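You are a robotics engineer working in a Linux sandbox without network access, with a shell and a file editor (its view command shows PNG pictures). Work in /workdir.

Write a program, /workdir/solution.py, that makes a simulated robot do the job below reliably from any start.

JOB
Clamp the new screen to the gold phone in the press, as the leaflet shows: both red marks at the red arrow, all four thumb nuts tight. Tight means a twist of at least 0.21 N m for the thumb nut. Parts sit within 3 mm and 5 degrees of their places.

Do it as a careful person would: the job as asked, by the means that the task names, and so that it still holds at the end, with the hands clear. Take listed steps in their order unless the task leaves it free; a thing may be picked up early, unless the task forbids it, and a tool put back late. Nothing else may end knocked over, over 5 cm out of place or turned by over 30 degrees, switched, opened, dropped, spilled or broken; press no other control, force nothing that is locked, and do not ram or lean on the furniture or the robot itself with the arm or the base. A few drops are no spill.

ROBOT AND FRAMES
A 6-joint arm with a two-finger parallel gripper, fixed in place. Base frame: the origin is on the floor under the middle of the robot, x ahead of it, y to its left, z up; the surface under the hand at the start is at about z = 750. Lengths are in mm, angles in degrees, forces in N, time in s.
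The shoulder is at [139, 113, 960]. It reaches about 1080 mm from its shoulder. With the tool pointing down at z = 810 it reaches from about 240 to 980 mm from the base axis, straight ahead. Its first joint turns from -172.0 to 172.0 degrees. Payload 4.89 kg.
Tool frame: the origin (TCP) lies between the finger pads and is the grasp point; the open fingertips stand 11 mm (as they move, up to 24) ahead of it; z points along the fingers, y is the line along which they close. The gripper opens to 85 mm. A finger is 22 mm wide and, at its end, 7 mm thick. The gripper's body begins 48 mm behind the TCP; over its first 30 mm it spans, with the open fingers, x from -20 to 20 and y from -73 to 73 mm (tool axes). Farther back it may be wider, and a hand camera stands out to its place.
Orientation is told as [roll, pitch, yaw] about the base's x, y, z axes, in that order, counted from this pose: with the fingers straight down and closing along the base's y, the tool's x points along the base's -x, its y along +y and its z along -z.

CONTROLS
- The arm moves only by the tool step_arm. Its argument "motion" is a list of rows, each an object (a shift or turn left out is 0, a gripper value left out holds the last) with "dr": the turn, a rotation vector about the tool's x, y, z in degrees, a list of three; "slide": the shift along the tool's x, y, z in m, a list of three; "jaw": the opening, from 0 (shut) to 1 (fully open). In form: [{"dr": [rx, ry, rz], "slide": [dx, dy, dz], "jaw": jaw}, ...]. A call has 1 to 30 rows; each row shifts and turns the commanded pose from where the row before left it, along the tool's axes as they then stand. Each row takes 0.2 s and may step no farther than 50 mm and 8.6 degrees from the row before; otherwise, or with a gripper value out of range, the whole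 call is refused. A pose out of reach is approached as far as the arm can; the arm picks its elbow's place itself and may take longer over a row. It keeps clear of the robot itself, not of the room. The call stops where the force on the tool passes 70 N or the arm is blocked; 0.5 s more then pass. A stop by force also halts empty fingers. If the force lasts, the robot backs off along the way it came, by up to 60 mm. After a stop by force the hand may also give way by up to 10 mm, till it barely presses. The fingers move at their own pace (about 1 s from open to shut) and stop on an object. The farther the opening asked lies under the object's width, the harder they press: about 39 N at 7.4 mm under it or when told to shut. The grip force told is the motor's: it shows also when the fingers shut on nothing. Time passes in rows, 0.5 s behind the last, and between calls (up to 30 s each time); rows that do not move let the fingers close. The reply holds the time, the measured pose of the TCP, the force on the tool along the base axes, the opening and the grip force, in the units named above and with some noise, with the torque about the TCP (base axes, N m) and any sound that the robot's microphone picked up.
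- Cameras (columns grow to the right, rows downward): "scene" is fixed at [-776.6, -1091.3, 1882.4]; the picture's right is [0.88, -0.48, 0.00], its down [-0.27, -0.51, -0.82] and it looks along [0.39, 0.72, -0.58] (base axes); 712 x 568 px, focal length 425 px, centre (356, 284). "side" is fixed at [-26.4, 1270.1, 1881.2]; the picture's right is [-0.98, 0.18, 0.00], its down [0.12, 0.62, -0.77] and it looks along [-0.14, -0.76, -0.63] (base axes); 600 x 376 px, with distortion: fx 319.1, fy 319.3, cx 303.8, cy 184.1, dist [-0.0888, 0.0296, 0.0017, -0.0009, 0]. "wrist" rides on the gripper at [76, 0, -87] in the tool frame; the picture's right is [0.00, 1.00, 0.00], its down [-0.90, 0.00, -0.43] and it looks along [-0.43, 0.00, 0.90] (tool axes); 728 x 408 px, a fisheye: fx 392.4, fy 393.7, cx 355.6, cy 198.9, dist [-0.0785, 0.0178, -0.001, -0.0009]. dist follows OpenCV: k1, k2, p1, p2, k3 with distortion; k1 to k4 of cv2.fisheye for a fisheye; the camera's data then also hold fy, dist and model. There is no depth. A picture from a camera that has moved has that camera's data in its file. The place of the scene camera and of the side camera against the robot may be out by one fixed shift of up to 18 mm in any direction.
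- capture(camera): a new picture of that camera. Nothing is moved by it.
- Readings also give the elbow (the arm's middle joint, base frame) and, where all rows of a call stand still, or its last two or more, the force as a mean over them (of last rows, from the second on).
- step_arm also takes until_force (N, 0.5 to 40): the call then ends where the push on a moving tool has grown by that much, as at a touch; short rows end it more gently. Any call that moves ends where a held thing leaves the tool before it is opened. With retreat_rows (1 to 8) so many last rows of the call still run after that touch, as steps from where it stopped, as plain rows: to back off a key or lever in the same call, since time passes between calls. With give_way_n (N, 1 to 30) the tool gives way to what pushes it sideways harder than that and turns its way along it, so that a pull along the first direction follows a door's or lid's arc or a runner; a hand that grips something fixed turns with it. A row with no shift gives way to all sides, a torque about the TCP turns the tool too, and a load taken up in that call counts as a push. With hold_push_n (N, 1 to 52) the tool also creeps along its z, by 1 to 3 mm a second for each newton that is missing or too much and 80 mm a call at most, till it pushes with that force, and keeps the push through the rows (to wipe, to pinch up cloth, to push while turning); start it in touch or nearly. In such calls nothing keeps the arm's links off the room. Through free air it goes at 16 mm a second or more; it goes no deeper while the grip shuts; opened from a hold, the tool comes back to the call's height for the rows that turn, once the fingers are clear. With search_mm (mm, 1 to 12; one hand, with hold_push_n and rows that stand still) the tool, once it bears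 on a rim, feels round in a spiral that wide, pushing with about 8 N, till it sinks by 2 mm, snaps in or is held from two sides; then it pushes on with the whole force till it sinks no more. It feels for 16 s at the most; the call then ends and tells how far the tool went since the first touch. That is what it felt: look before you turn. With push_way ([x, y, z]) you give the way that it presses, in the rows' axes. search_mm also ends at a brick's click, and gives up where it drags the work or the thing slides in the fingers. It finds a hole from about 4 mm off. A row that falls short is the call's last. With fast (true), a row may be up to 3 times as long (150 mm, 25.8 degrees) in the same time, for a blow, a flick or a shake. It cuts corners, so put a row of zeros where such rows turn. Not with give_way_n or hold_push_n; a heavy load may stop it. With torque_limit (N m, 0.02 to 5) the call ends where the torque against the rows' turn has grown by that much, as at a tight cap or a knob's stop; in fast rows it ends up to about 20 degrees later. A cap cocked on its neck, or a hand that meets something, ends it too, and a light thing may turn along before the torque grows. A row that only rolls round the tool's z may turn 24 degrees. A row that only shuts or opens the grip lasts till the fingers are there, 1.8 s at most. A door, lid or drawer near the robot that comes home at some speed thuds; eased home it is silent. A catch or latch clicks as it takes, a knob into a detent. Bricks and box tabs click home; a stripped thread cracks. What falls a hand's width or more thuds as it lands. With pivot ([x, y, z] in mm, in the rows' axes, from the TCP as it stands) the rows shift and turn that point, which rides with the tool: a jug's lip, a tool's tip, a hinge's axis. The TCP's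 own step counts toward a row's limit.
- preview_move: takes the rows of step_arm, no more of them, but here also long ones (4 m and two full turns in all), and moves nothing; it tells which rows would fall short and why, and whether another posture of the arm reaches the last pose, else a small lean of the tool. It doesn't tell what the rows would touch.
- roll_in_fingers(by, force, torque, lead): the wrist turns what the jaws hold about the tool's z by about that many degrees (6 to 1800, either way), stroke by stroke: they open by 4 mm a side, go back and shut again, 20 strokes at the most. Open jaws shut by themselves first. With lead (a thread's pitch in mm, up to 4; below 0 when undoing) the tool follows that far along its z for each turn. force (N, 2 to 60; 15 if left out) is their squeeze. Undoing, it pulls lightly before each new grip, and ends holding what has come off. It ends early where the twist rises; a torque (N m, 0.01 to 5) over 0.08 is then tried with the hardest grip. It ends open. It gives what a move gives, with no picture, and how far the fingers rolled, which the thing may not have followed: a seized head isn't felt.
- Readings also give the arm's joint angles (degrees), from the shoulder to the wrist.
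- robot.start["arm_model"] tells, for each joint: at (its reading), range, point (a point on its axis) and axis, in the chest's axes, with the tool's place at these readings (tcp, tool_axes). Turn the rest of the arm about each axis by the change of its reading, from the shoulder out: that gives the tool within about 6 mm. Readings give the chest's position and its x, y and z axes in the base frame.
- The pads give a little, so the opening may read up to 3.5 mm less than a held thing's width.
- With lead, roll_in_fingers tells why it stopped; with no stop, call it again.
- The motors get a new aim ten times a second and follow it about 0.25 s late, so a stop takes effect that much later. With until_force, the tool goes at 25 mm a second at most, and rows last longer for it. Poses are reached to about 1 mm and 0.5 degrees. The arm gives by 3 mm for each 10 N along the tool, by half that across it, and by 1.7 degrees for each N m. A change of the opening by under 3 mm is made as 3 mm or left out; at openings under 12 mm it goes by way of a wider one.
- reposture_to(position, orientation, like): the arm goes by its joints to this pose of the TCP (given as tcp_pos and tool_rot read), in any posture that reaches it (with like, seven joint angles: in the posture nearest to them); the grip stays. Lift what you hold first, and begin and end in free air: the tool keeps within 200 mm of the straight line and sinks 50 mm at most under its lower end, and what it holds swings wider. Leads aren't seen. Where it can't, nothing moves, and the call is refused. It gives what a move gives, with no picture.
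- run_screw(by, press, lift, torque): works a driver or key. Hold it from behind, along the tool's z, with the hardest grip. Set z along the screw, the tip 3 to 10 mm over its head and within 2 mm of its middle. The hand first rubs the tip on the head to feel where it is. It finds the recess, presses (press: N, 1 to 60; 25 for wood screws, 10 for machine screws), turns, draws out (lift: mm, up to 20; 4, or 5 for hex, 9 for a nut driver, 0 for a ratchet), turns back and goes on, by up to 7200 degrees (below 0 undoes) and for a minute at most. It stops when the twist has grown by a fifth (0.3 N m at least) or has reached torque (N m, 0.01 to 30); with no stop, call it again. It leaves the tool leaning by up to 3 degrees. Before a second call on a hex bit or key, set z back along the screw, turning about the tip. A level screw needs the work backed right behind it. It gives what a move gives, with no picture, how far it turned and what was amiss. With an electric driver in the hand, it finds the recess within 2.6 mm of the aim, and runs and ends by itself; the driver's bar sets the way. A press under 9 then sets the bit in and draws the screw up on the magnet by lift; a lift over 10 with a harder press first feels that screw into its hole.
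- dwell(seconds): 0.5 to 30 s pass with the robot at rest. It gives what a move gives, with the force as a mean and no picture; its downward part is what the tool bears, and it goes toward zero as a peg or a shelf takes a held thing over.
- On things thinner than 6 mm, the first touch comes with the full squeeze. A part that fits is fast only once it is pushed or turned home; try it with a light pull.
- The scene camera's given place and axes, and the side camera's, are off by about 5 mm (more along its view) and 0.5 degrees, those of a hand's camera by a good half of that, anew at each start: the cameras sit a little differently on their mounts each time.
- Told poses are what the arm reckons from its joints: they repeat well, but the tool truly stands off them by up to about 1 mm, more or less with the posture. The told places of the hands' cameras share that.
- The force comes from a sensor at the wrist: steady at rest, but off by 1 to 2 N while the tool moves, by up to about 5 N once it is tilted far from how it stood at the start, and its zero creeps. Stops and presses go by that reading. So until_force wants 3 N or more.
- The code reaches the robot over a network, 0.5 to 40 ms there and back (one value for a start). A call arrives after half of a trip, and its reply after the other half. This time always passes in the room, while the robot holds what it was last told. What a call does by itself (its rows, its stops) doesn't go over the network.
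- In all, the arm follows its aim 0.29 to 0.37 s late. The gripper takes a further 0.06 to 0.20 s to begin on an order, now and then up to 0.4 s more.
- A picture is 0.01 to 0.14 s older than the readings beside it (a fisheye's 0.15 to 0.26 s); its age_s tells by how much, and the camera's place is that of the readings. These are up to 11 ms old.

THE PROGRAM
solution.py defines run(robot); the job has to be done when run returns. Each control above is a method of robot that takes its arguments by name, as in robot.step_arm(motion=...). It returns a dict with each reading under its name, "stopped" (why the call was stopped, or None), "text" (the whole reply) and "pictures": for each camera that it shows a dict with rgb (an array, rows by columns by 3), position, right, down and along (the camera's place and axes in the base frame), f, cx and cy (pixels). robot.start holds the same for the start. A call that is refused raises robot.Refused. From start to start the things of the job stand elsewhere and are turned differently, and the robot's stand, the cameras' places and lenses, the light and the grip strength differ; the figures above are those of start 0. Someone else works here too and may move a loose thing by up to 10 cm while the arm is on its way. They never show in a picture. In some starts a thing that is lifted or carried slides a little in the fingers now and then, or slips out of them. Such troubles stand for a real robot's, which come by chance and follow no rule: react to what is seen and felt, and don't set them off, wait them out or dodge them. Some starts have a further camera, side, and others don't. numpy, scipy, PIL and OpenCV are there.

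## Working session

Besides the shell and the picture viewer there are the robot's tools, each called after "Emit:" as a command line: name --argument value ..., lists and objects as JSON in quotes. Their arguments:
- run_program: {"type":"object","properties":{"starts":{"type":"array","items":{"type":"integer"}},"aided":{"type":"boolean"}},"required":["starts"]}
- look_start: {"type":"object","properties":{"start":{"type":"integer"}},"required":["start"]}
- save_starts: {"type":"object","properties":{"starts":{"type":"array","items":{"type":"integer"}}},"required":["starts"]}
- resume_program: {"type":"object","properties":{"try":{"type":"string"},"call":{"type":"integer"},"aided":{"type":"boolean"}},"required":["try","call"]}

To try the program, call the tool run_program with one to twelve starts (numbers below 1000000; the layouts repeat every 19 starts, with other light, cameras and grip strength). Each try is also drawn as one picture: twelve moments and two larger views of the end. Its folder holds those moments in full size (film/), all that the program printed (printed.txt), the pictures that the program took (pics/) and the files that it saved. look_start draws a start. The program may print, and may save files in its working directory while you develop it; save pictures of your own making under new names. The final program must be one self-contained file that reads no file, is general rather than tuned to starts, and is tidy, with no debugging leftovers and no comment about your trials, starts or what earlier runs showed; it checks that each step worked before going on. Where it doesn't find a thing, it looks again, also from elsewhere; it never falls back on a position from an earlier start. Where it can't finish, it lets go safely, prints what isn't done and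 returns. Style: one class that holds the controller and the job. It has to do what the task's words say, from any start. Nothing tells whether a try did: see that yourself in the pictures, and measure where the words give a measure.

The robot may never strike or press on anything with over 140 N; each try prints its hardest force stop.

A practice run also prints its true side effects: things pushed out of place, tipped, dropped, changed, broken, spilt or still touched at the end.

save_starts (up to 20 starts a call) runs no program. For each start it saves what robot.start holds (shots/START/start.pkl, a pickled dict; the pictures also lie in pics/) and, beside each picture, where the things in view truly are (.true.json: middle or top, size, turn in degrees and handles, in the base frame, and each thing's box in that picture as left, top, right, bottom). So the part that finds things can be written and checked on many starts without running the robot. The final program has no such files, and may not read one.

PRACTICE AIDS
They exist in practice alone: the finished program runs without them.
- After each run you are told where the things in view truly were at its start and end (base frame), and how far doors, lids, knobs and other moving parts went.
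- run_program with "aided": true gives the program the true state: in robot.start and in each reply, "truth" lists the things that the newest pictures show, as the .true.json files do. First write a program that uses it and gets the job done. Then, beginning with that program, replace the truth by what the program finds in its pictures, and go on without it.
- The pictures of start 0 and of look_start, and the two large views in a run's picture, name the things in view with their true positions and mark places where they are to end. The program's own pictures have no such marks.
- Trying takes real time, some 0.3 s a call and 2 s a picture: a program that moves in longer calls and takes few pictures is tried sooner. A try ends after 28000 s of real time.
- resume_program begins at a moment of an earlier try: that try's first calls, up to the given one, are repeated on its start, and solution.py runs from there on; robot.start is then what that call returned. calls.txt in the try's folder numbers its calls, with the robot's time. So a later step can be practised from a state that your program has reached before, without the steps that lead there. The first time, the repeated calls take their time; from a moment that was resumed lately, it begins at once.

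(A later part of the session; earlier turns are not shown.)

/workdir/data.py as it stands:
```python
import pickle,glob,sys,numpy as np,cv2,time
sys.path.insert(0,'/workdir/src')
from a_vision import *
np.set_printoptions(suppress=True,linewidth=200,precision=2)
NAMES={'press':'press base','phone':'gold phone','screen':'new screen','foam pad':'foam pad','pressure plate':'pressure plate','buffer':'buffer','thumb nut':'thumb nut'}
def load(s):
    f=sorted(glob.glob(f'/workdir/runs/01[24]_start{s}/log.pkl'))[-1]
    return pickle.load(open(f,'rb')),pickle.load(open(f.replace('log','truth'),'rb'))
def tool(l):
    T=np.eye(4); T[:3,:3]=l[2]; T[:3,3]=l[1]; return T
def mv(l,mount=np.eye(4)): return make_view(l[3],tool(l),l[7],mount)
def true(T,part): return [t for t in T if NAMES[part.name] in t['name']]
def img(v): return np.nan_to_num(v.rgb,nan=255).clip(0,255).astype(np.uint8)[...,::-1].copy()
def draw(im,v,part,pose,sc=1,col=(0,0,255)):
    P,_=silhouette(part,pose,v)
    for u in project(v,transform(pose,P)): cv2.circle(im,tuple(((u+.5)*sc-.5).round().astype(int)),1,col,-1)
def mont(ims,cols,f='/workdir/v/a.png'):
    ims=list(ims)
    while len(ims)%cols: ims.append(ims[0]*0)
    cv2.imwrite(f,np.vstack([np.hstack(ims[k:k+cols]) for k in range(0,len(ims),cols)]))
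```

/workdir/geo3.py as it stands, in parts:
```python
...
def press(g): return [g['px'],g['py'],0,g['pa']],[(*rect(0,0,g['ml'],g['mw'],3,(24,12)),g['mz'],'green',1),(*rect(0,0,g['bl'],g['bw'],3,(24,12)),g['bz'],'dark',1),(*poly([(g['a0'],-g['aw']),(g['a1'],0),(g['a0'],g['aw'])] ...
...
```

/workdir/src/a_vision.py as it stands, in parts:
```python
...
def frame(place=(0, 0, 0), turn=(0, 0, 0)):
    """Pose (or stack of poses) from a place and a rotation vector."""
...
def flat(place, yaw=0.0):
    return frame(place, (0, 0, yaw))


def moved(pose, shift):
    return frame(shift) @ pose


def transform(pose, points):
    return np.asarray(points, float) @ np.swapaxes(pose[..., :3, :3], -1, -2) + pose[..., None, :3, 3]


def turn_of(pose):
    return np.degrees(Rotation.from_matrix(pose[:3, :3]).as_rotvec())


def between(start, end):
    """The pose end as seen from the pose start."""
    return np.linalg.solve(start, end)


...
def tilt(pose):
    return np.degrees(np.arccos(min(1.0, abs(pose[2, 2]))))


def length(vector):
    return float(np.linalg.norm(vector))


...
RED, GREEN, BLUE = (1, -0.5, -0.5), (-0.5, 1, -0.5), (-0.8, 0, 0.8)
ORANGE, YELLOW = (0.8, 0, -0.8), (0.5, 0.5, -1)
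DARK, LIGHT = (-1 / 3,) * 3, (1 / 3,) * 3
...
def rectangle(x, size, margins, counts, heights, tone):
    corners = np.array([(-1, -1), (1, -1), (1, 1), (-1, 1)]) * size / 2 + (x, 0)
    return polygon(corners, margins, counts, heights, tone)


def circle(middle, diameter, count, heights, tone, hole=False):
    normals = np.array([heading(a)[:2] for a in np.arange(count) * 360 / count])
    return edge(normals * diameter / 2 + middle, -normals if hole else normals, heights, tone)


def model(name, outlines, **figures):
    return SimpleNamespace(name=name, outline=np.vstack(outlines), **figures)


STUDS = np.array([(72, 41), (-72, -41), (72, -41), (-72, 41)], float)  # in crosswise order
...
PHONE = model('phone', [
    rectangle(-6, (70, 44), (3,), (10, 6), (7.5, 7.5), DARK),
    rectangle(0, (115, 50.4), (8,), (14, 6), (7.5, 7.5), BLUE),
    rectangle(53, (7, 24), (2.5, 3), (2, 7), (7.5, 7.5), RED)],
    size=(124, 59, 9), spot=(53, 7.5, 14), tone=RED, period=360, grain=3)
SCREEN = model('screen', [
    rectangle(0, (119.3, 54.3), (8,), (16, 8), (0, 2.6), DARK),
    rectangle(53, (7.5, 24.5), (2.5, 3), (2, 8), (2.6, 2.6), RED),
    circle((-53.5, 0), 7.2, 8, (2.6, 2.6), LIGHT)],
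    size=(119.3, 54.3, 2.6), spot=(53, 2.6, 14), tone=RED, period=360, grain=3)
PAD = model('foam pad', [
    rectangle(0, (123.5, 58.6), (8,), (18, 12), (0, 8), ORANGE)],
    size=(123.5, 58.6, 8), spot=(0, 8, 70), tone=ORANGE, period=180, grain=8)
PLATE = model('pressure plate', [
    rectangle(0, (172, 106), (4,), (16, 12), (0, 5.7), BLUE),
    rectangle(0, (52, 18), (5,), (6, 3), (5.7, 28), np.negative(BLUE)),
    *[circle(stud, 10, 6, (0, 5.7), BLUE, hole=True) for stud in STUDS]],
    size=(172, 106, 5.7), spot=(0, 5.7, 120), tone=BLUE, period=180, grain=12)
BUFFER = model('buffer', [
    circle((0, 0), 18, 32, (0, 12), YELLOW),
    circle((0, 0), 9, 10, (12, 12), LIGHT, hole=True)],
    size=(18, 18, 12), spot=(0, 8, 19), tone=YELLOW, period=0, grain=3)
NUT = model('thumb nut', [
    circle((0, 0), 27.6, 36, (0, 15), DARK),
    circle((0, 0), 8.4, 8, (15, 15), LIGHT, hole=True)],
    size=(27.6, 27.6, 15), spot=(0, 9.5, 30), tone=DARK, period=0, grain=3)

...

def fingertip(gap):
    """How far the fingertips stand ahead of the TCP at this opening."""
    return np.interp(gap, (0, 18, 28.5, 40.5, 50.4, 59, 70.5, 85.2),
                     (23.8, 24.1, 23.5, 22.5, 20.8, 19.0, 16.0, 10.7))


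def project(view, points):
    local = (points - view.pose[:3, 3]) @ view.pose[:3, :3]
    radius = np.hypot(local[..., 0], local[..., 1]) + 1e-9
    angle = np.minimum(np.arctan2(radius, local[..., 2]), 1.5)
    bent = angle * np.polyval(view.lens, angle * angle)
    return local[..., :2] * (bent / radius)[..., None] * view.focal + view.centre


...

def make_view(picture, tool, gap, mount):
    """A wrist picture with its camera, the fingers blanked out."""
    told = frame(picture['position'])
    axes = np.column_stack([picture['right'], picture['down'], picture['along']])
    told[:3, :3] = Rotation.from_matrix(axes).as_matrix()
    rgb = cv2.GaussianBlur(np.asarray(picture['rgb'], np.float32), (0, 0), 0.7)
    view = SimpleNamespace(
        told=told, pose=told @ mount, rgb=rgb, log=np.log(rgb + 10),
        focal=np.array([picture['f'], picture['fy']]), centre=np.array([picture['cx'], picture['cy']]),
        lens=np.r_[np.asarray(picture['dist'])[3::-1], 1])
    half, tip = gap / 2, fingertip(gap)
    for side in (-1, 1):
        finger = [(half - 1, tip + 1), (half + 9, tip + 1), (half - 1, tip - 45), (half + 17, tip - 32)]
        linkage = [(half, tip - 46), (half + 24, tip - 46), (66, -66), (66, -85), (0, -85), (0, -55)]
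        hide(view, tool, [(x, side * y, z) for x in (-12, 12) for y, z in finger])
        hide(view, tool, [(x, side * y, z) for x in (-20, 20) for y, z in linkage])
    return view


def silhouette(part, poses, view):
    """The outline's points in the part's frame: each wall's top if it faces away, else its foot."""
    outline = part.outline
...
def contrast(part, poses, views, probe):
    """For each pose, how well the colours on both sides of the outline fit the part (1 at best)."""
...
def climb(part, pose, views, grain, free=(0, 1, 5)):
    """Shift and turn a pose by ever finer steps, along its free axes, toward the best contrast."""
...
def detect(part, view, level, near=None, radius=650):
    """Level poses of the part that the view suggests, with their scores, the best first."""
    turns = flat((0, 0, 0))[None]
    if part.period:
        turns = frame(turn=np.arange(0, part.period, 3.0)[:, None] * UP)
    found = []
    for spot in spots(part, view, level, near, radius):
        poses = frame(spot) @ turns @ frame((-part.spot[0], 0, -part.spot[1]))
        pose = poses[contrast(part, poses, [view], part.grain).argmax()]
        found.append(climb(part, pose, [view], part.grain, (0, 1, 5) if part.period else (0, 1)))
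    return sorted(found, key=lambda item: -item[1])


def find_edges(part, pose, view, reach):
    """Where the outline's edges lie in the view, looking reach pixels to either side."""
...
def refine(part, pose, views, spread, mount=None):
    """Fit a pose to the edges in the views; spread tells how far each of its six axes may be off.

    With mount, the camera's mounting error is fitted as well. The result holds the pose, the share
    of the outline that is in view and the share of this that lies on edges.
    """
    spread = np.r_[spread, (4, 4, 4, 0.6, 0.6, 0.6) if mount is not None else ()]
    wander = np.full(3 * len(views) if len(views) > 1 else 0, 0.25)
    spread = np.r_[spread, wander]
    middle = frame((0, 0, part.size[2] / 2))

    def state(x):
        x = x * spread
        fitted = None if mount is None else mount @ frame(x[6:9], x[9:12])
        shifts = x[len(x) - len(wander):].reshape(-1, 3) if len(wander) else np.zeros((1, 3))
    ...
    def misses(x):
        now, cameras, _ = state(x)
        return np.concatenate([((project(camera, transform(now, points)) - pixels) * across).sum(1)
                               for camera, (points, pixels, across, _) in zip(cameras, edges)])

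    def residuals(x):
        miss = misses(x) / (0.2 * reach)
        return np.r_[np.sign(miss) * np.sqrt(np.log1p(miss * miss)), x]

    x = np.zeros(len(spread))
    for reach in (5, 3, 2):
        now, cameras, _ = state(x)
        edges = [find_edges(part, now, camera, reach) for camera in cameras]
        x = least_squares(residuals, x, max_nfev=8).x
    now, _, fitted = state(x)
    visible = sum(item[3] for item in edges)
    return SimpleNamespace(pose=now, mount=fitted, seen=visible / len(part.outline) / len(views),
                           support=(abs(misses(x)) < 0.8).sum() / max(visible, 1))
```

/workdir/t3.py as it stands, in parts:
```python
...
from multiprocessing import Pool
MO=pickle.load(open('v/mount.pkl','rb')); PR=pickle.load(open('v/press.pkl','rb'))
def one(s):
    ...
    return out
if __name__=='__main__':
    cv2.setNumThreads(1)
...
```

```bash
cd /workdir; python - <<'E'
s=open('src/a_vision.py').read()
s=s.replace("(7.5, 7.5), DARK","(7.1, 7.1), DARK").replace("(7.5, 7.5), BLUE","(7.1, 7.1), BLUE").replace("(7.5, 7.5), RED","(7.1, 7.1), RED").replace("spot=(53, 7.5, 14)","spot=(53, 7.1, 14)")
s=s.replace("5.7","5")
s=s.replace("""        pose = poses[contrast(part, poses, [view], part.grain).argmax()]
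        found""","""        pose = poses[contrast(part, poses, [view], part.grain).argmax()]
        poses = pose @ frame([(x, y, 0) for x, y in product(np.arange(-4, 5) * part.grain, repeat=2)])
        pose = poses[contrast(part, poses, [view], part.grain).argmax()]
        found""")
open('src/a_vision.py','w').write(s)
E
OMP_NUM_THREADS=1 python t3.py | grep -A3 -E 'foam|plate'; cat > t4.py <<'E'
from data import *
from multiprocessing import Pool
MO=pickle.load(open('v/mount.pkl','rb')); PR=pickle.load(open('v/press.pkl','rb'))
def one(s):
    log,T=load(s); out=[]; ims=[]
    for i,l in enumerate(log):
        for part,tag in ((BUFFER,'yellow buffer'),(NUT,'thumb nut')):
            if l[0]!=tag: continue
            V=[mv(l,MO[s])]; lev=PR[s][2,3]
            if log[i-1][0].startswith('side'): V.append(mv(log[i-1],MO[s]))
            aim=l[1]+l[2][:,2]*(l[1][2]-757)/-l[2][2,2]
            t=min(true(T,part),key=lambda t:length(aim-t['centre']))
            F=detect(part,V[0],lev+3,near=np.array(t['centre']),radius=20)
            if not F: print('none',s,i); continue
            pose,sc=F[0]
            pose,sc2=climb(part,pose,V,3,(0,1,2,3,4) if len(V)>1 else (0,1,3,4))
            f=refine(part,pose,V,(4,4,4,15,15,.01))
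            c=transform(f.pose,[(0,0,part.size[2]/2)])[0]
            e=c-t['centre']; e[2]+=750-lev
            out.append((part.name,s,i,len(V),sc,sc2,*e,tilt(f.pose),t['tilt'],f.support))
            im=img(V[0]); u=project(V[0],c).round().astype(int); im=cv2.resize(im,None,fx=3,fy=3,interpolation=cv2.INTER_CUBIC); draw(im,V[0],part,f.pose,3)
            im=cv2.getRectSubPix(im,(240,240),(float(u[0]*3),float(u[1]*3))); cv2.putText(im,f'{s}:{i} t{tilt(f.pose):.0f} s{f.support:.2f}',(2,14),0,.5,(255,0,255),1); ims.append(im)
    return out,ims
if __name__=='__main__':
    cv2.setNumThreads(1)
    RR=Pool(2).map(one,range(19)); R=sum([r[0] for r in RR],[]); I=sum([r[1] for r in RR],[])
    for n in ('buffer','thumb nut'):
      for nv in (1,2):
        E=np.array([x[1:] for x in R if x[0]==n and x[3]==nv]); print(n,nv,len(E)); print('  mean',E.mean(0)[3:]); print('  std ',E.std(0)[3:]); print('  min ',E.min(0)[3:]); print('  max ',E.max(0)[3:])
    k=np.argsort([-(abs(x[9]-x[10])/3+abs(x[8])+3*(1-x[11])) if x[3]==2 or x[10]>10 else 0 for x in R])[:24]; mont([I[j] for j in k],8)
E
OMP_NUM_THREADS=1 python t4.py
```

```text
foam pad score min 0.94
  mean [ 0.28 -0.11  0.31  0.06  0.42 -0.02  1.    0.3  -0.12  0.16  0.03  0.23 -0.02  1.  ]
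  std  [0.72 0.76 0.27 0.55 0.19 0.28 0.   0.72 0.75 0.23 0.09 0.13 0.28 0.  ]
  max  [1.56 1.59 0.75 1.23 0.7  0.52 1.   1.56 1.52 0.55 0.16 0.42 0.52 1.  ] min sup 1.0
pressure plate score min 0.73
  mean [-0.08  0.02  0.01 -0.03  0.05 -0.16  0.87 -0.08  0.03 -0.   -0.03  0.04 -0.15  0.88]
  std  [0.67 0.7  0.24 0.17 0.09 0.27 0.03 0.67 0.7  0.22 0.08 0.07 0.27 0.03]
  max  [1.49 1.79 0.39 0.46 0.19 0.54 0.93 1.49 1.79 0.37 0.26 0.16 0.54 0.92] min sup 0.8157894736842105
none 3 23
buffer 1 36
  mean [ 0.99  0.99  0.93 -0.98 -2.38  1.75  0.78  0.97]
  std  [0.02 0.   1.12 0.59 0.95 4.38 4.6  0.03]
  min  [ 0.84  0.98 -1.14 -2.91 -5.23  0.31  0.    0.86]
  max  [ 1.    1.    5.46  0.36  0.07 27.54 28.    1.  ]
buffer 2 40
  mean [ 0.99  0.99  1.01 -0.73 -2.49  1.6   0.    0.93]
  std  [0.01 0.   1.66 1.87 1.75 0.84 0.   0.05]
  min  [  0.97   0.98  -1.17  -8.09 -10.69   0.15   0.     0.8 ]
  max  [ 1.    1.    6.79  1.35 -0.88  4.35  0.    1.  ]
thumb nut 1 35
  mean [ 0.94  0.95  1.32 -2.82 -3.63  4.99  0.17  0.81]
  std  [0.06 0.05 2.73 5.39 1.58 1.88 0.7  0.07]
  min  [  0.69   0.73 -11.45 -33.51  -6.86   0.52   0.     0.64]
  max  [0.98 0.98 6.15 0.85 0.83 9.97 3.   0.89]
thumb nut 2 40
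  mean [ 0.94  0.95  1.31 -0.56 -2.19  6.35  1.02  0.74]
  std  [0.05 0.02 1.56 1.69 1.44 3.58 4.57 0.06]
  min  [ 0.72  0.9  -0.92 -7.32 -7.22  1.88  0.    0.53]
  max  [ 0.98  0.98  6.42  1.34 -0.61 26.34 29.    0.82]
```

View /workdir/v/a.png

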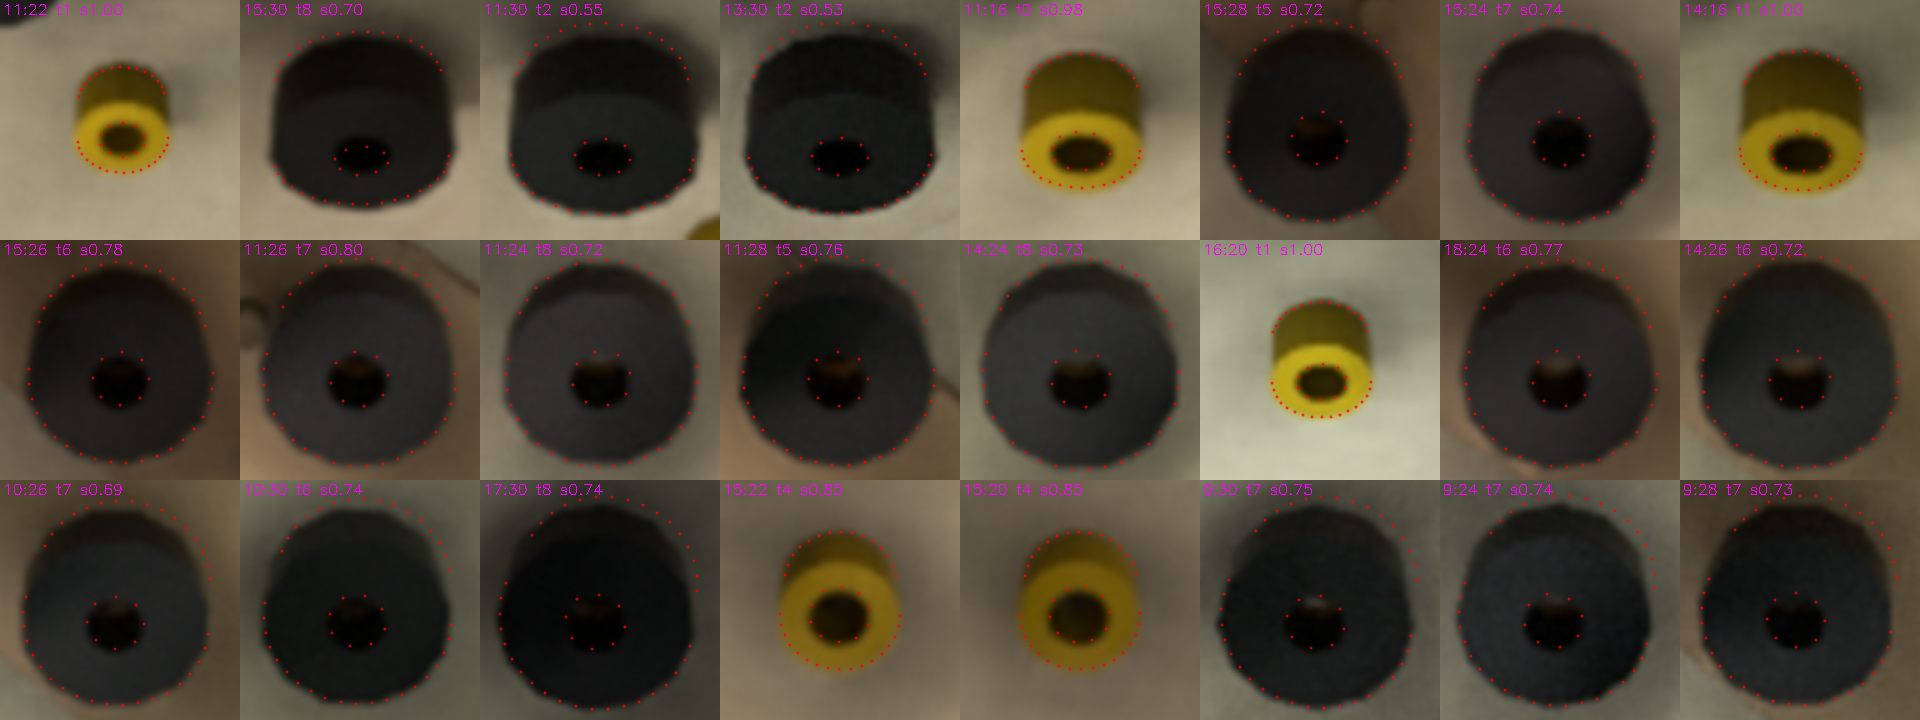

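```bash
cd /workdir; cat > t5.py <<'E'
from data import *
MO=pickle.load(open('v/mount.pkl','rb')); PR=pickle.load(open('v/press.pkl','rb'))
def mk(part,D,H,h):
    n=32 if part is BUFFER else 36
    return SimpleNamespace(**{**vars(part),'outline':np.vstack([circle((0,0),D,n,(0,H),part.tone),circle((0,0),h,10,(H,H),LIGHT,hole=True)])})
for s in range(9,19):
    log,T=load(s); res={}
    for i,l in enumerate(log):
        for part,tag,d0 in ((BUFFER,'yellow buffer',(17.7,12,8.8)),(NUT,'thumb nut',(27.6,13,8.4))):
            if l[0]!=tag or l[2][2,2]>-.99: continue
            V=[mv(l,MO[s]),mv(log[i-1],MO[s])]; lev=PR[s][2,3]
            t=min(true(T,part),key=lambda t:length(l[1]-t['centre']))
            if t['tilt']: continue
            z=lev+(6 if t['centre'][2]>759 else 0)
            x=np.r_[t['centre'][:2],t['centre'][:2],d0]
            for reach in (6,3,2):
                m=mk(part,*x[4:]); O=[]
                for k,v in enumerate(V):
                    p=flat([*x[2*k:2*k+2],z]); P,_=silhouette(m,p,v); g,u,n,_=find_edges(m,p,v,reach)
                    idx=[np.argmin(abs(P-q).sum(1)) for q in g]; O.append((idx,u,n))
                def r(x):
                    m=mk(part,*x[4:]); o=[]
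                    for k,(v,(idx,u,n)) in enumerate(zip(V,O)):
                        p=flat([*x[2*k:2*k+2],z]); o.append(((project(v,transform(p,silhouette(m,p,v)[0][idx]))-u)*n).sum(1))
                    return np.concatenate(o)
                x=least_squares(r,x,loss='soft_l1',f_scale=.4,max_nfev=6).x
            res.setdefault(part.name,[]).append(np.r_[x[4:],length(x[:2]-x[2:4]),x[:2]-t['centre'][:2]])
    print(s,{k:np.mean(v,0) for k,v in res.items()})
E
OMP_NUM_THREADS=1 python t5.py | sed 's/array//g'
```

```text
9 {'buffer': ([17.69, 11.75,  8.94,  0.35, -1.03,  0.07]), 'thumb nut': ([27.72, 11.64,  8.38,  1.74,  0.62,  1.05])}
10 {'buffer': ([17.73, 11.55,  8.84,  0.26,  0.73, -0.09]), 'thumb nut': ([27.73, 11.51,  8.41,  1.64,  1.51, -1.33])}
11 {'buffer': ([17.3 , 12.02,  8.76,  0.43, -0.9 , -1.1 ]), 'thumb nut': ([27.71, 11.65,  8.33,  1.37,  0.02, -2.68])}
12 {'buffer': ([17.75, 11.79,  9.03,  0.45,  0.14, -0.59]), 'thumb nut': ([27.91, 11.58,  8.58,  1.68,  0.99, -1.61])}
13 {'buffer': ([17.7 , 11.9 ,  8.98,  0.17,  0.05,  0.34]), 'thumb nut': ([27.84, 11.62,  8.52,  1.84,  1.19, -1.03])}
14 {'buffer': ([17.7 , 11.46,  8.89,  0.23, -0.69, -0.47]), 'thumb nut': ([27.68, 11.81,  8.34,  1.53,  0.05, -1.49])}
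15 {'buffer': ([17.9 ,  8.65,  8.85,  1.26, -0.07,  0.34]), 'thumb nut': ([27.68, 11.36,  8.4 ,  1.23,  0.65,  0.42])}
16 {'buffer': ([17.71, 11.93,  8.99,  0.63,  1.43,  0.1 ]), 'thumb nut': ([27.79, 11.79,  8.48,  2.13,  2.89, -1.29])}
17 {'buffer': ([17.74, 11.69,  8.97,  0.42,  0.14,  0.28]), 'thumb nut': ([27.75, 11.6 ,  8.61,  1.75,  0.9 , -1.24])}
18 {'buffer': ([17.66, 11.53,  8.87,  0.33,  0.44, -0.2 ]), 'thumb nut': ([27.71, 11.6 ,  8.46,  1.66,  1.72, -0.92])}
```

```bash
cd /workdir; python - <<'E'
s=open('src/a_vision.py').read()
s=s.replace("circle((0, 0), 18, 32, (0, 12), YELLOW)","circle((0, 0), 17.8, 32, (0.2, 12), YELLOW)").replace("circle((0, 0), 9, 10, (12, 12), LIGHT, hole=True)","circle((0, 0), 8.9, 10, (12, 12), LIGHT, hole=True)")
s=s.replace("circle((0, 0), 27.6, 36, (0, 15), DARK)","circle((0, 0), 27.75, 36, (2.3, 14), DARK)").replace("circle((0, 0), 8.4, 8, (15, 15), LIGHT, hole=True)","circle((0, 0), 8.45, 10, (14, 14), LIGHT, hole=True)").replace("size=(27.6, 27.6, 15), spot=(0, 9.5, 30)","size=(28, 28, 14), spot=(0, 9.5, 30)")
open('src/a_vision.py','w').write(s)
E
OMP_NUM_THREADS=1 python t4.py
```

```text
none 3 23
buffer 1 36
  mean [ 0.99  0.99  0.26 -0.41 -0.67  1.64  0.78  0.97]
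  std  [0.02 0.   1.01 0.56 0.97 4.39 4.6  0.02]
  min  [ 0.87  0.98 -1.76 -1.94 -3.89  0.21  0.    0.86]
  max  [ 1.    1.    4.18  0.81  1.75 27.51 28.    1.  ]
buffer 2 40
  mean [ 0.99  0.99  0.44 -0.5  -1.29  1.02  0.    0.93]
  std  [0.   0.   1.36 1.57 1.6  0.51 0.   0.05]
  min  [ 0.98  0.98 -1.39 -6.98 -8.67  0.24  0.    0.81]
  max  [1.   1.   5.29 1.43 0.27 2.56 0.   1.  ]
thumb nut 1 35
  mean [ 0.96  0.97  0.81 -2.2  -2.24  0.91  0.17  0.96]
  std  [0.04 0.04 2.43 4.87 0.48 0.75 0.7  0.04]
  min  [  0.72   0.74 -12.62 -30.28  -3.38   0.07   0.     0.85]
  max  [ 0.99  1.    2.26  0.13 -1.34  3.82  3.    1.  ]
thumb nut 2 40
  mean [ 0.96  0.97  0.85 -0.36 -1.78  2.    1.02  0.96]
  std  [0.04 0.01 0.88 1.02 0.6  4.45 4.57 0.02]
  min  [ 0.77  0.94 -0.61 -4.1  -3.86  0.33  0.    0.89]
  max  [ 0.99  0.99  2.54  1.16 -0.68 29.45 29.    1.  ]
```

View /workdir/v/a.png

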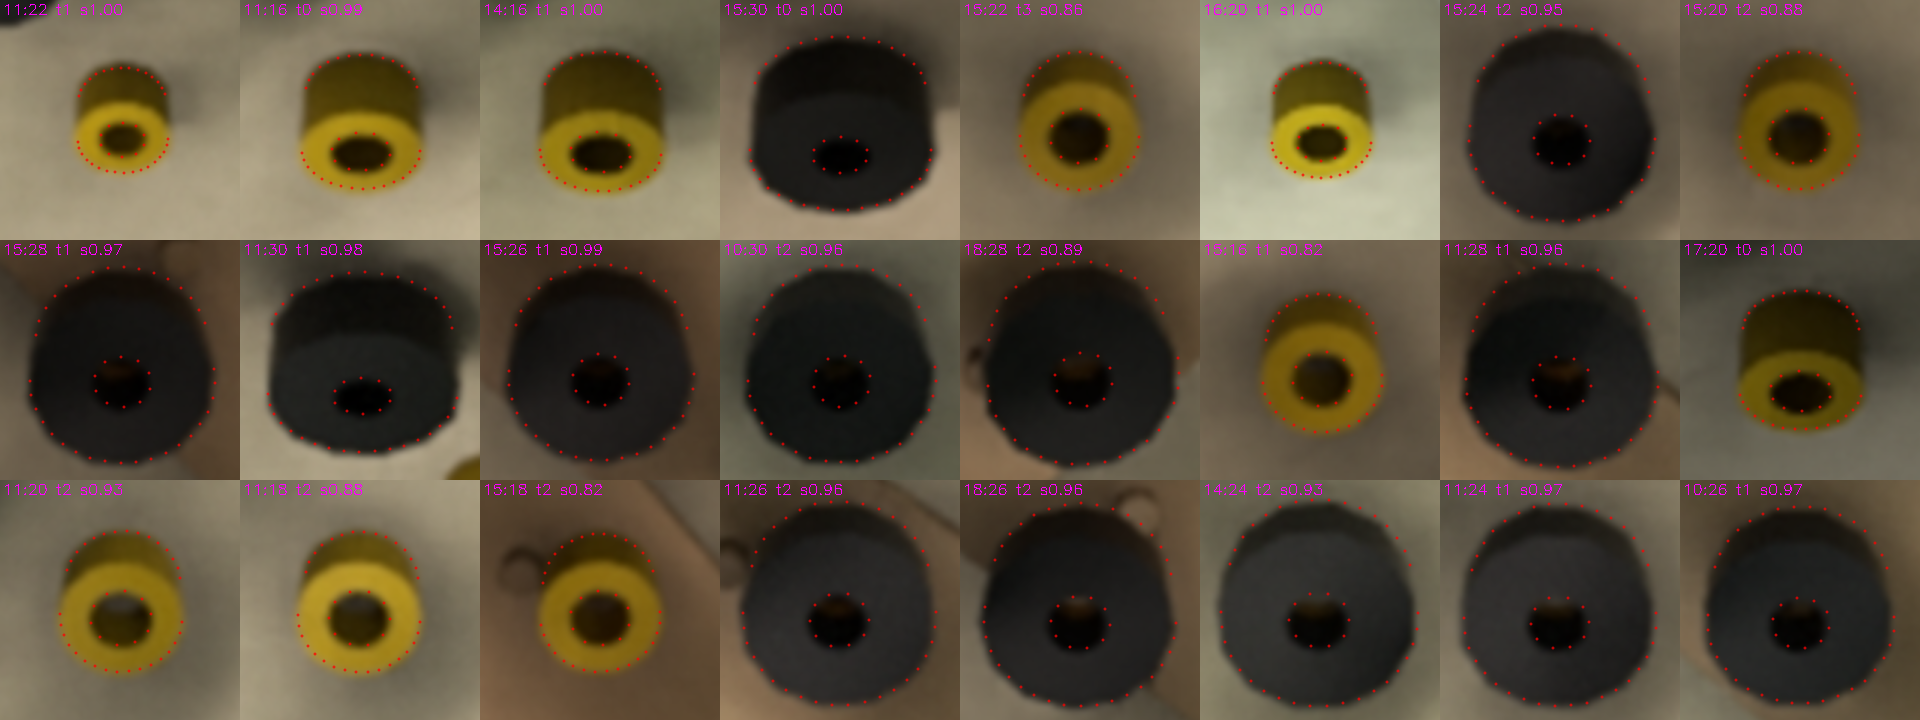

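```bash
cd /workdir; python - <<'E'
s=open('src/a_vision.py').read()
s=s.replace("circle((0, 0), 17.8, 32, (0.2, 12), YELLOW)","circle((0, 0), 17.7, 32, (0.2, 12), YELLOW)")
s=s.replace("circle((0, 0), 27.75, 36, (2.3, 14), DARK)","circle((0, 0), 27.4, 36, (2.3, 14), DARK)").replace("8.45, 10","8.35, 10")
old=s[s.index("    spread = np.r_[spread, (4, 4, 4"):s.index("    def residuals(x):")]
new='''    spread = np.r_[spread, (4, 4, 4, 0.6, 0.6, 0.6), 0.4, np.full(3 * len(views), 0.25)]
    free = spread > 0
    free[6:12], free[13:] = mount is not None, len(views) > 1
    middle = frame((0, 0, part.size[2] / 2))

    def state(x):
        """The pose, the mount, the blur's shift of the edges and each camera with its own error."""
        values = np.zeros(len(spread))
        values[free] = x * spread[free]
        fitted = None if mount is None else mount @ frame(values[6:9], values[9:12])
        cameras = [SimpleNamespace(**{**vars(v), 'pose': moved(v.pose if mount is None else v.told @ fitted, shift)})
                   for v, shift in zip(views, values[13:].reshape(-1, 3))]
        return pose @ middle @ frame(values[:3], values[3:6]) @ np.linalg.inv(middle), fitted, values[12], cameras

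    def misses(x):
        now, _, blur, cameras = state(x)
        return np.concatenate([((project(camera, transform(now, points)) - pixels) * across).sum(1) + blur
                               for camera, (points, pixels, across, _) in zip(cameras, edges)])

'''
s=s.replace(old,new)
s=s.replace("x = np.zeros(len(spread))\n    for reach","x = np.zeros(free.sum())\n    for reach").replace("now, cameras, _ = state(x)\n        edges","now, _, _, cameras = state(x)\n        edges").replace("now, _, fitted = state(x)","now, fitted, _, _ = state(x)")
open('src/a_vision.py','w').write(s)
E
OMP_NUM_THREADS=1 python t2.py 2>&1 | sort -n | cut -c1-150 | sed -n '1,3p;5p;13p;15,16p;20,21p'; OMP_NUM_THREADS=1 python t3.py | grep -v max; sed -i 's/(4,4,4,15,15,.01)/(4,4,4,15,15,0)/' t4.py; OMP_NUM_THREADS=1 python t4.py
```

```text
0 10 mount [ 0.91  1.46 -0.56] [-0.07  0.18  0.21] d2 [-0.22 -0.49  0.7 ] err [ 0.51 -0.79  0.05] -0.2 sup 0.84 0.99
1 10 mount [ 1.27 -1.5  -1.32] [ 0.04  0.12 -0.19] d2 [ 0.03 -0.87  1.13] err [0.36 0.29 0.17] -0.5 sup 0.86 0.99
2 10 mount [1.16 0.24 0.64] [-0.13 -0.17 -0.35] d2 [-0.18 -0.47  1.8 ] err [ 0.11 -0.53 -0.69] 0.3 sup 0.83 0.98
4 11 mount [ 0.51 -2.25  5.98] [-0.15  0.41  0.21] d2 [ 1.52 -1.21  1.5 ] err [-1.29 -1.43  0.17] 0.3 sup 0.84 0.98
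12 10 mount [ 2.78 -0.12  8.24] [-0.02 -0.04 -0.1 ] d2 [-0.82 -0.81  0.12] err [-0.18 -0.24  0.03] -0.1 sup 0.82 0.92
14 10 mount [0.02 0.92 2.81] [0.09 0.08 0.13] d2 [-0.15 -1.23  0.37] err [-1.29 -0.46  0.92] 0.1 sup 0.81 0.94
15 9 mount [-2.17 -1.8  -5.01] [-0.65 -0.05  0.01] d2 [ 0.77 -1.25  1.14] err [-1.49  1.08 -0.78] 0.0 sup 0.78 0.96
99 [ 0.23 -0.72  0.26 -0.13  0.04  0.04]
99 [ 76.36   0.01 -85.79 -19.98 -19.98  88.38] [0.25 0.27 0.13 0.04 0.04 0.05]
phone score min 0.71
  mean [-0.51 -0.06  0.28  0.07  0.13  0.    0.95 -0.45 -0.06  0.13  0.01  0.04  0.    0.95]
  std  [0.77 0.68 0.49 0.26 0.31 0.28 0.02 0.74 0.68 0.22 0.04 0.13 0.28 0.02]
screen score min 0.64
  mean [ 0.11 -0.09 -0.32 -0.01  0.38 -0.03  0.85 -0.3  -0.09 -0.02 -0.01  0.01 -0.03  0.83]
  std  [1.1  0.92 0.87 0.39 1.11 0.27 0.04 0.65 0.91 0.32 0.05 0.12 0.26 0.05]
foam pad score min 0.93
  mean [ 0.47 -0.11 -0.32  0.06  0.26 -0.02  1.    0.43 -0.11 -0.21  0.03  0.2  -0.02  1.  ]
  std  [0.75 0.76 0.51 0.55 0.15 0.28 0.   0.72 0.74 0.2  0.09 0.13 0.28 0.  ]
pressure plate score min 0.73
  mean [-0.29  0.02  1.11 -0.02  0.22 -0.17  0.93 -0.2   0.02  0.64 -0.02  0.12 -0.16  0.93]
  std  [0.68 0.69 0.36 0.09 0.09 0.27 0.01 0.68 0.7  0.21 0.07 0.07 0.27 0.02]
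none 3 23
buffer 1 36
  mean [ 0.99  0.99 -0.02 -0.18  0.02  1.57  0.78  0.97]
  std  [0.02 0.   0.97 0.55 0.89 4.4  4.6  0.02]
  min  [ 0.87  0.98 -2.05 -1.46 -3.05  0.07  0.    0.86]
  max  [ 1.    1.    3.56  0.98  1.84 27.43 28.    1.  ]
buffer 2 40
  mean [ 0.99  0.99  0.18 -0.37 -0.66  0.84  0.    0.94]
  std  [0.   0.   1.22 1.41 1.45 0.47 0.   0.05]
  min  [ 0.98  0.98 -1.48 -6.55 -7.72  0.19  0.    0.81]
  max  [1.   1.   4.77 1.49 0.78 2.15 0.   1.  ]
thumb nut 1 35
  mean [ 0.96  0.97  0.18 -1.6  -0.76  1.13  0.17  0.95]
  std  [0.05 0.04 2.38 4.85 0.69 0.84 0.7  0.03]
  min  [  0.7    0.74 -12.83 -29.61  -3.01   0.14   0.     0.85]
  max  [0.99 1.   2.05 0.8  0.25 3.58 3.   1.  ]
thumb nut 2 40
  mean [ 0.96  0.97  0.18 -0.16  0.03  1.81  1.02  0.97]
  std  [0.03 0.01 0.77 0.84 0.57 4.44 4.57 0.02]
  min  [ 0.78  0.94 -0.89 -3.32 -1.92  0.21  0.    0.91]
  max  [ 0.99  1.    1.83  1.3   0.95 29.1  29.    1.  ]
```

```bash
cd /workdir; python - <<'E'
s=open('src/a_vision.py').read()
old=s[s.index("PLATE = model("):s.index("BUFFER = model(")]
new='''PLATE = model('pressure plate', [
    rectangle(0, (172, 106), (4,), (16, 12), (0, 6), BLUE),
    rectangle(0, (52, 18), (5,), (6, 3), (6, 28), np.negative(BLUE)),
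    *[circle(stud, 10, 6, (0, 6), BLUE, hole=True) for stud in STUDS]],
    size=(172, 106, 6), spot=(0, 6, 120), tone=BLUE, period=180, grain=12)
'''
s=s.replace(old,new)
s=s.replace('''        focal=np.array([picture['f'], picture['fy']]), centre=np.array([picture['cx'], picture['cy']]),
        lens=np.r_[np.asarray(picture['dist'])[3::-1], 1])
    half, tip''','''        focal=np.array([picture['f'], picture.get('fy', picture['f'])]),
        centre=np.array([picture['cx'], picture['cy']]),
        lens=np.r_[np.asarray(picture['dist'] if picture.get('model') == 'fisheye' else PINHOLE)[3::-1], 1])
    return view


def hide_fingers(view, tool, gap):
    half, tip''').replace('''def make_view(picture, tool, gap, mount):
    """A wrist picture with its camera, the fingers blanked out."""''','''def make_view(picture, mount):
    """A picture with its camera; mount is the error in the camera's told pose."""''').replace("    view = SimpleNamespace(\n        told","    return SimpleNamespace(\n        told").replace("1])\n    return view\n\n\ndef hide_f","1])\n\n\ndef hide_f").replace("for y, z in linkage])\n    return view\n","for y, z in linkage])\n")
s=s.replace("def fingertip(gap):","PINHOLE = (1 / 3, 2 / 15, 17 / 315, 62 / 2835)  # the series of the tangent, as a fisheye's distortion\n\n\ndef fingertip(gap):")
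open('src/a_vision.py','w').write(s)
s=open('data.py').read()
s=s.replace("def mv(l,mount=np.eye(4)): return make_view(l[3],tool(l),l[7],mount)","def mv(l,mount=np.eye(4)):\n    v=make_view(l[3],mount); hide_fingers(v,tool(l),l[7]); return v")
open('data.py','w').write(s)
E
cat > t6.py <<'E'
from data import *
import json
MO=pickle.load(open('v/mount.pkl','rb'))
ims=[]
for run in ('007','008','009'):
    log=pickle.load(open(f'runs/{run}_start0/log.pkl','rb'))
    for i,l in enumerate(log):
        n,_,w=l[0].partition(' ')
        part={'phone':PHONE,'screen':SCREEN,'foam':PAD,'plate':PLATE,'b':BUFFER,'n':NUT}.get(n)
        if part is None or w not in('gripped','lifted','over','low') or (n=='b' and i>16): continue
        d={'phone':1.5,'screen':.3,'foam':1.5,'plate':9,'b':6,'n':6}[n]+fingertip({'phone':59,'screen':55,'foam':59,'plate':16,'b':18,'n':28}[n])
        H=frame((0,0,d),(0,180,0)); v=mv(l,MO[0]); T=tool(l)
        p,sc=climb(part,T@H,[v],3,(0,2,4) if part.period else (0,4))
        f=refine(part,p,[v],(4,1,3,.7,4,1) if part.period else (4,1,.5,1,6,0)); e=between(T@H,f.pose)
        g=refine(part,T@H,[v],(3,1,.7,.3,.5,.5) if part.period else (4,1,.5,1,1,0)); e2=between(T@H,g.pose)
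        print(run,i,l[0],'sc %.2f'%sc,e[:3,3],turn_of(e),'%.2f %.2f'%(f.support,f.seen),'|',e2[:3,3],turn_of(e2)[1:],'%.2f'%g.support)
        if w=='low': im=img(v); draw(im,v,part,f.pose); ims.append(im)
mont(ims[:9],3)
for s in range(19):
    st=pickle.load(open(f'shots/{s}/start.pkl','rb')); v=make_view(st['pictures']['scene'],np.eye(4)); _,T=load(s)
    o=[]
    for part in (PAD,PLATE):
        F=detect(part,v,750,near=np.zeros(3),radius=950)
        if F: o.append((round(float(F[0][1]),2),int(length(F[0][0][:2,3]-true(T,part)[0]['centre'][:2]))))
    print(s,o,end='; ')
E
python t6.py
```

```text
007 2 phone gripped sc 0.76 [-1.17  0.23  0.35] [-0.    0.52  0.04] 0.94 0.99 | [-1.16  0.23  0.32] [0.49 0.03] 0.94
007 3 phone lifted sc 0.74 [-0.72  0.17  0.36] [0.05 0.53 0.03] 0.94 0.99 | [-0.7   0.17  0.32] [0.51 0.02] 0.94
007 4 phone over sc 0.75 [-0.75 -0.02  0.38] [ 0.02  0.48 -0.05] 0.94 0.99 | [-0.73 -0.02  0.34] [ 0.45 -0.05] 0.94
007 5 phone low sc 0.83 [-0.65  0.06  0.15] [-0.01  0.48 -0.05] 0.96 0.99 | [-0.64  0.06  0.13] [ 0.47 -0.06] 0.96
007 11 screen gripped sc 0.81 [ 0.76  0.4  -0.1 ] [ 0.29 -0.   -0.04] 0.95 0.84 | [ 0.76  0.41 -0.1 ] [ 0.   -0.04] 0.95
007 12 screen lifted sc 0.80 [ 0.96  0.36 -0.21] [ 0.34  0.   -0.05] 0.88 0.87 | [ 0.96  0.37 -0.21] [ 0.01 -0.05] 0.88
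007 13 screen over sc 0.81 [ 1.19  0.27 -0.43] [ 0.3  -0.36  0.01] 0.92 0.84 | [ 1.17  0.27 -0.35] [-0.31  0.02] 0.92
007 14 screen low sc 0.79 [ 1.55  0.25 -0.81] [ 0.42 -0.39  0.02] 0.86 0.84 | [ 1.51  0.25 -0.72] [-0.34  0.01] 0.84
007 20 foam gripped sc 0.65 [ 2.06 -0.98 -5.53] [-0.39 -3.39 -1.07] 0.78 0.68 | [ 0.67  1.42 -0.79] [ 0.39 -0.16] 0.67
007 21 foam lifted sc 0.65 [ 1.74 -1.25 -5.42] [-0.54 -3.34 -1.07] 0.76 0.70 | [ 0.56  1.25 -0.74] [ 0.53 -0.22] 0.72
007 22 foam over sc 0.66 [ 1.76  0.78 -4.53] [ 0.49 -3.09  0.77] 0.79 0.65 | [ 0.77 -1.57 -0.49] [0.33 0.02] 0.76
007 23 foam low sc 0.66 [ 2.59 -0.31 -5.  ] [-0.05 -2.84 -0.33] 0.77 0.65 | [-0.17  1.8  -0.26] [-0.01 -0.09] 0.50
007 29 plate gripped sc 0.43 [ 1.04 -0.04 -0.57] [ 0.09  0.37 -0.  ] 0.81 0.44 | [ 1.01 -0.01 -0.5 ] [0.36 0.01] 0.81
007 30 plate lifted sc 0.42 [ 0.87  0.21 -0.78] [0.1  0.4  0.03] 0.81 0.44 | [ 0.84  0.23 -0.69] [0.37 0.04] 0.84
007 31 plate over sc 0.42 [ 0.8  -0.09 -0.55] [0.1  0.37 0.  ] 0.84 0.44 | [ 0.77 -0.06 -0.46] [0.35 0.01] 0.81
007 32 plate low sc 0.42 [ 0.94  0.02 -0.22] [ 0.14  0.44 -0.  ] 0.81 0.44 | [ 0.92  0.05 -0.18] [0.42 0.  ] 0.81
008 2 b gripped sc 0.52 [-0.06  0.65 -0.17] [ 0.13 -1.47 -0.  ] 0.52 0.60 | [-0.25  0.69 -0.16] [-0.44  0.  ] 0.50
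008 3 b over sc 0.44 [ 0.72  0.09 -0.  ] [ -0.02 -23.23  -0.  ] 0.35 0.62 | [-0.37  0.49 -0.12] [-0.13  0.  ] 0.40
008 4 b low sc 0.53 [-0.49  0.53 -0.35] [-0.11  3.37  0.01] 0.44 0.60 | [-0.12  0.17 -0.31] [-0.28  0.  ] 0.40
008 10 b gripped sc 0.50 [ 0.35  0.34 -0.09] [-0.09 -2.41 -0.  ] 0.52 0.60 | [-0.02  0.42 -0.15] [-0.32  0.  ] 0.48
008 11 b over sc 0.48 [-1.33  0.71  0.25] [-0.07  8.78  0.01] 0.42 0.62 | [-0.36  0.6   0.25] [0.56 0.  ] 0.35
008 12 b low sc 0.50 [-0.29  0.29 -0.09] [ 0.02 -0.55 -0.  ] 0.44 0.60 | [-0.34  0.29 -0.12] [-0.12  0.  ] 0.44
009 2 n gripped sc 0.66 [-0.26  0.09 -0.8 ] [-0.15  0.25  0.01] 0.74 0.76 | [-0.32  0.09 -0.7 ] [0.1 0. ] 0.74
009 3 n over sc 0.53 [-0.48  0.17 -0.2 ] [-0.21  2.36  0.01] 0.51 0.76 | [-0.18  0.18 -0.31] [ 0.32 -0.  ] 0.60
009 4 n low sc 0.56 [-0.85  0.52 -0.05] [-0.4   4.46  0.01] 0.60 0.76 | [-0.29  0.37 -0.29] [ 0.29 -0.  ] 0.66
0 [(0.39, 1488), (0.2, 12)]; 1 [(0.42, 1433), (0.24, 10)]; 2 [(0.49, 12), (0.14, 54)]; 3 [(0.57, 11), (0.45, 19)]; 4 [(0.5, 1486), (0.2, 18)]; 5 [(0.43, 20), (0.32, 5)]; 6 [(0.47, 42), (0.56, 18)]; 7 [(0.39, 33), (0.43, 20)]; 8 [(0.53, 23), (0.21, 27)]; 9 [(0.48, 776), (0.18, 44)]; 10 [(0.69, 18), (0.61, 5)]; 11 [(0.41, 1464), (0.21, 2)]; 12 [(0.45, 1426), (0.28, 31)]; 13 [(0.42, 1467), (0.19, 7)]; 14 [(0.44, 1437), (0.23, 11)]; 15 [(0.51, 24), (0.39, 33)]; 16 [(0.54, 846), (0.3, 25)]; 17 [(0.51, 24), (0.4, 18)]; 18 [(0.4, 1417), (0.18, 10)]; 
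```

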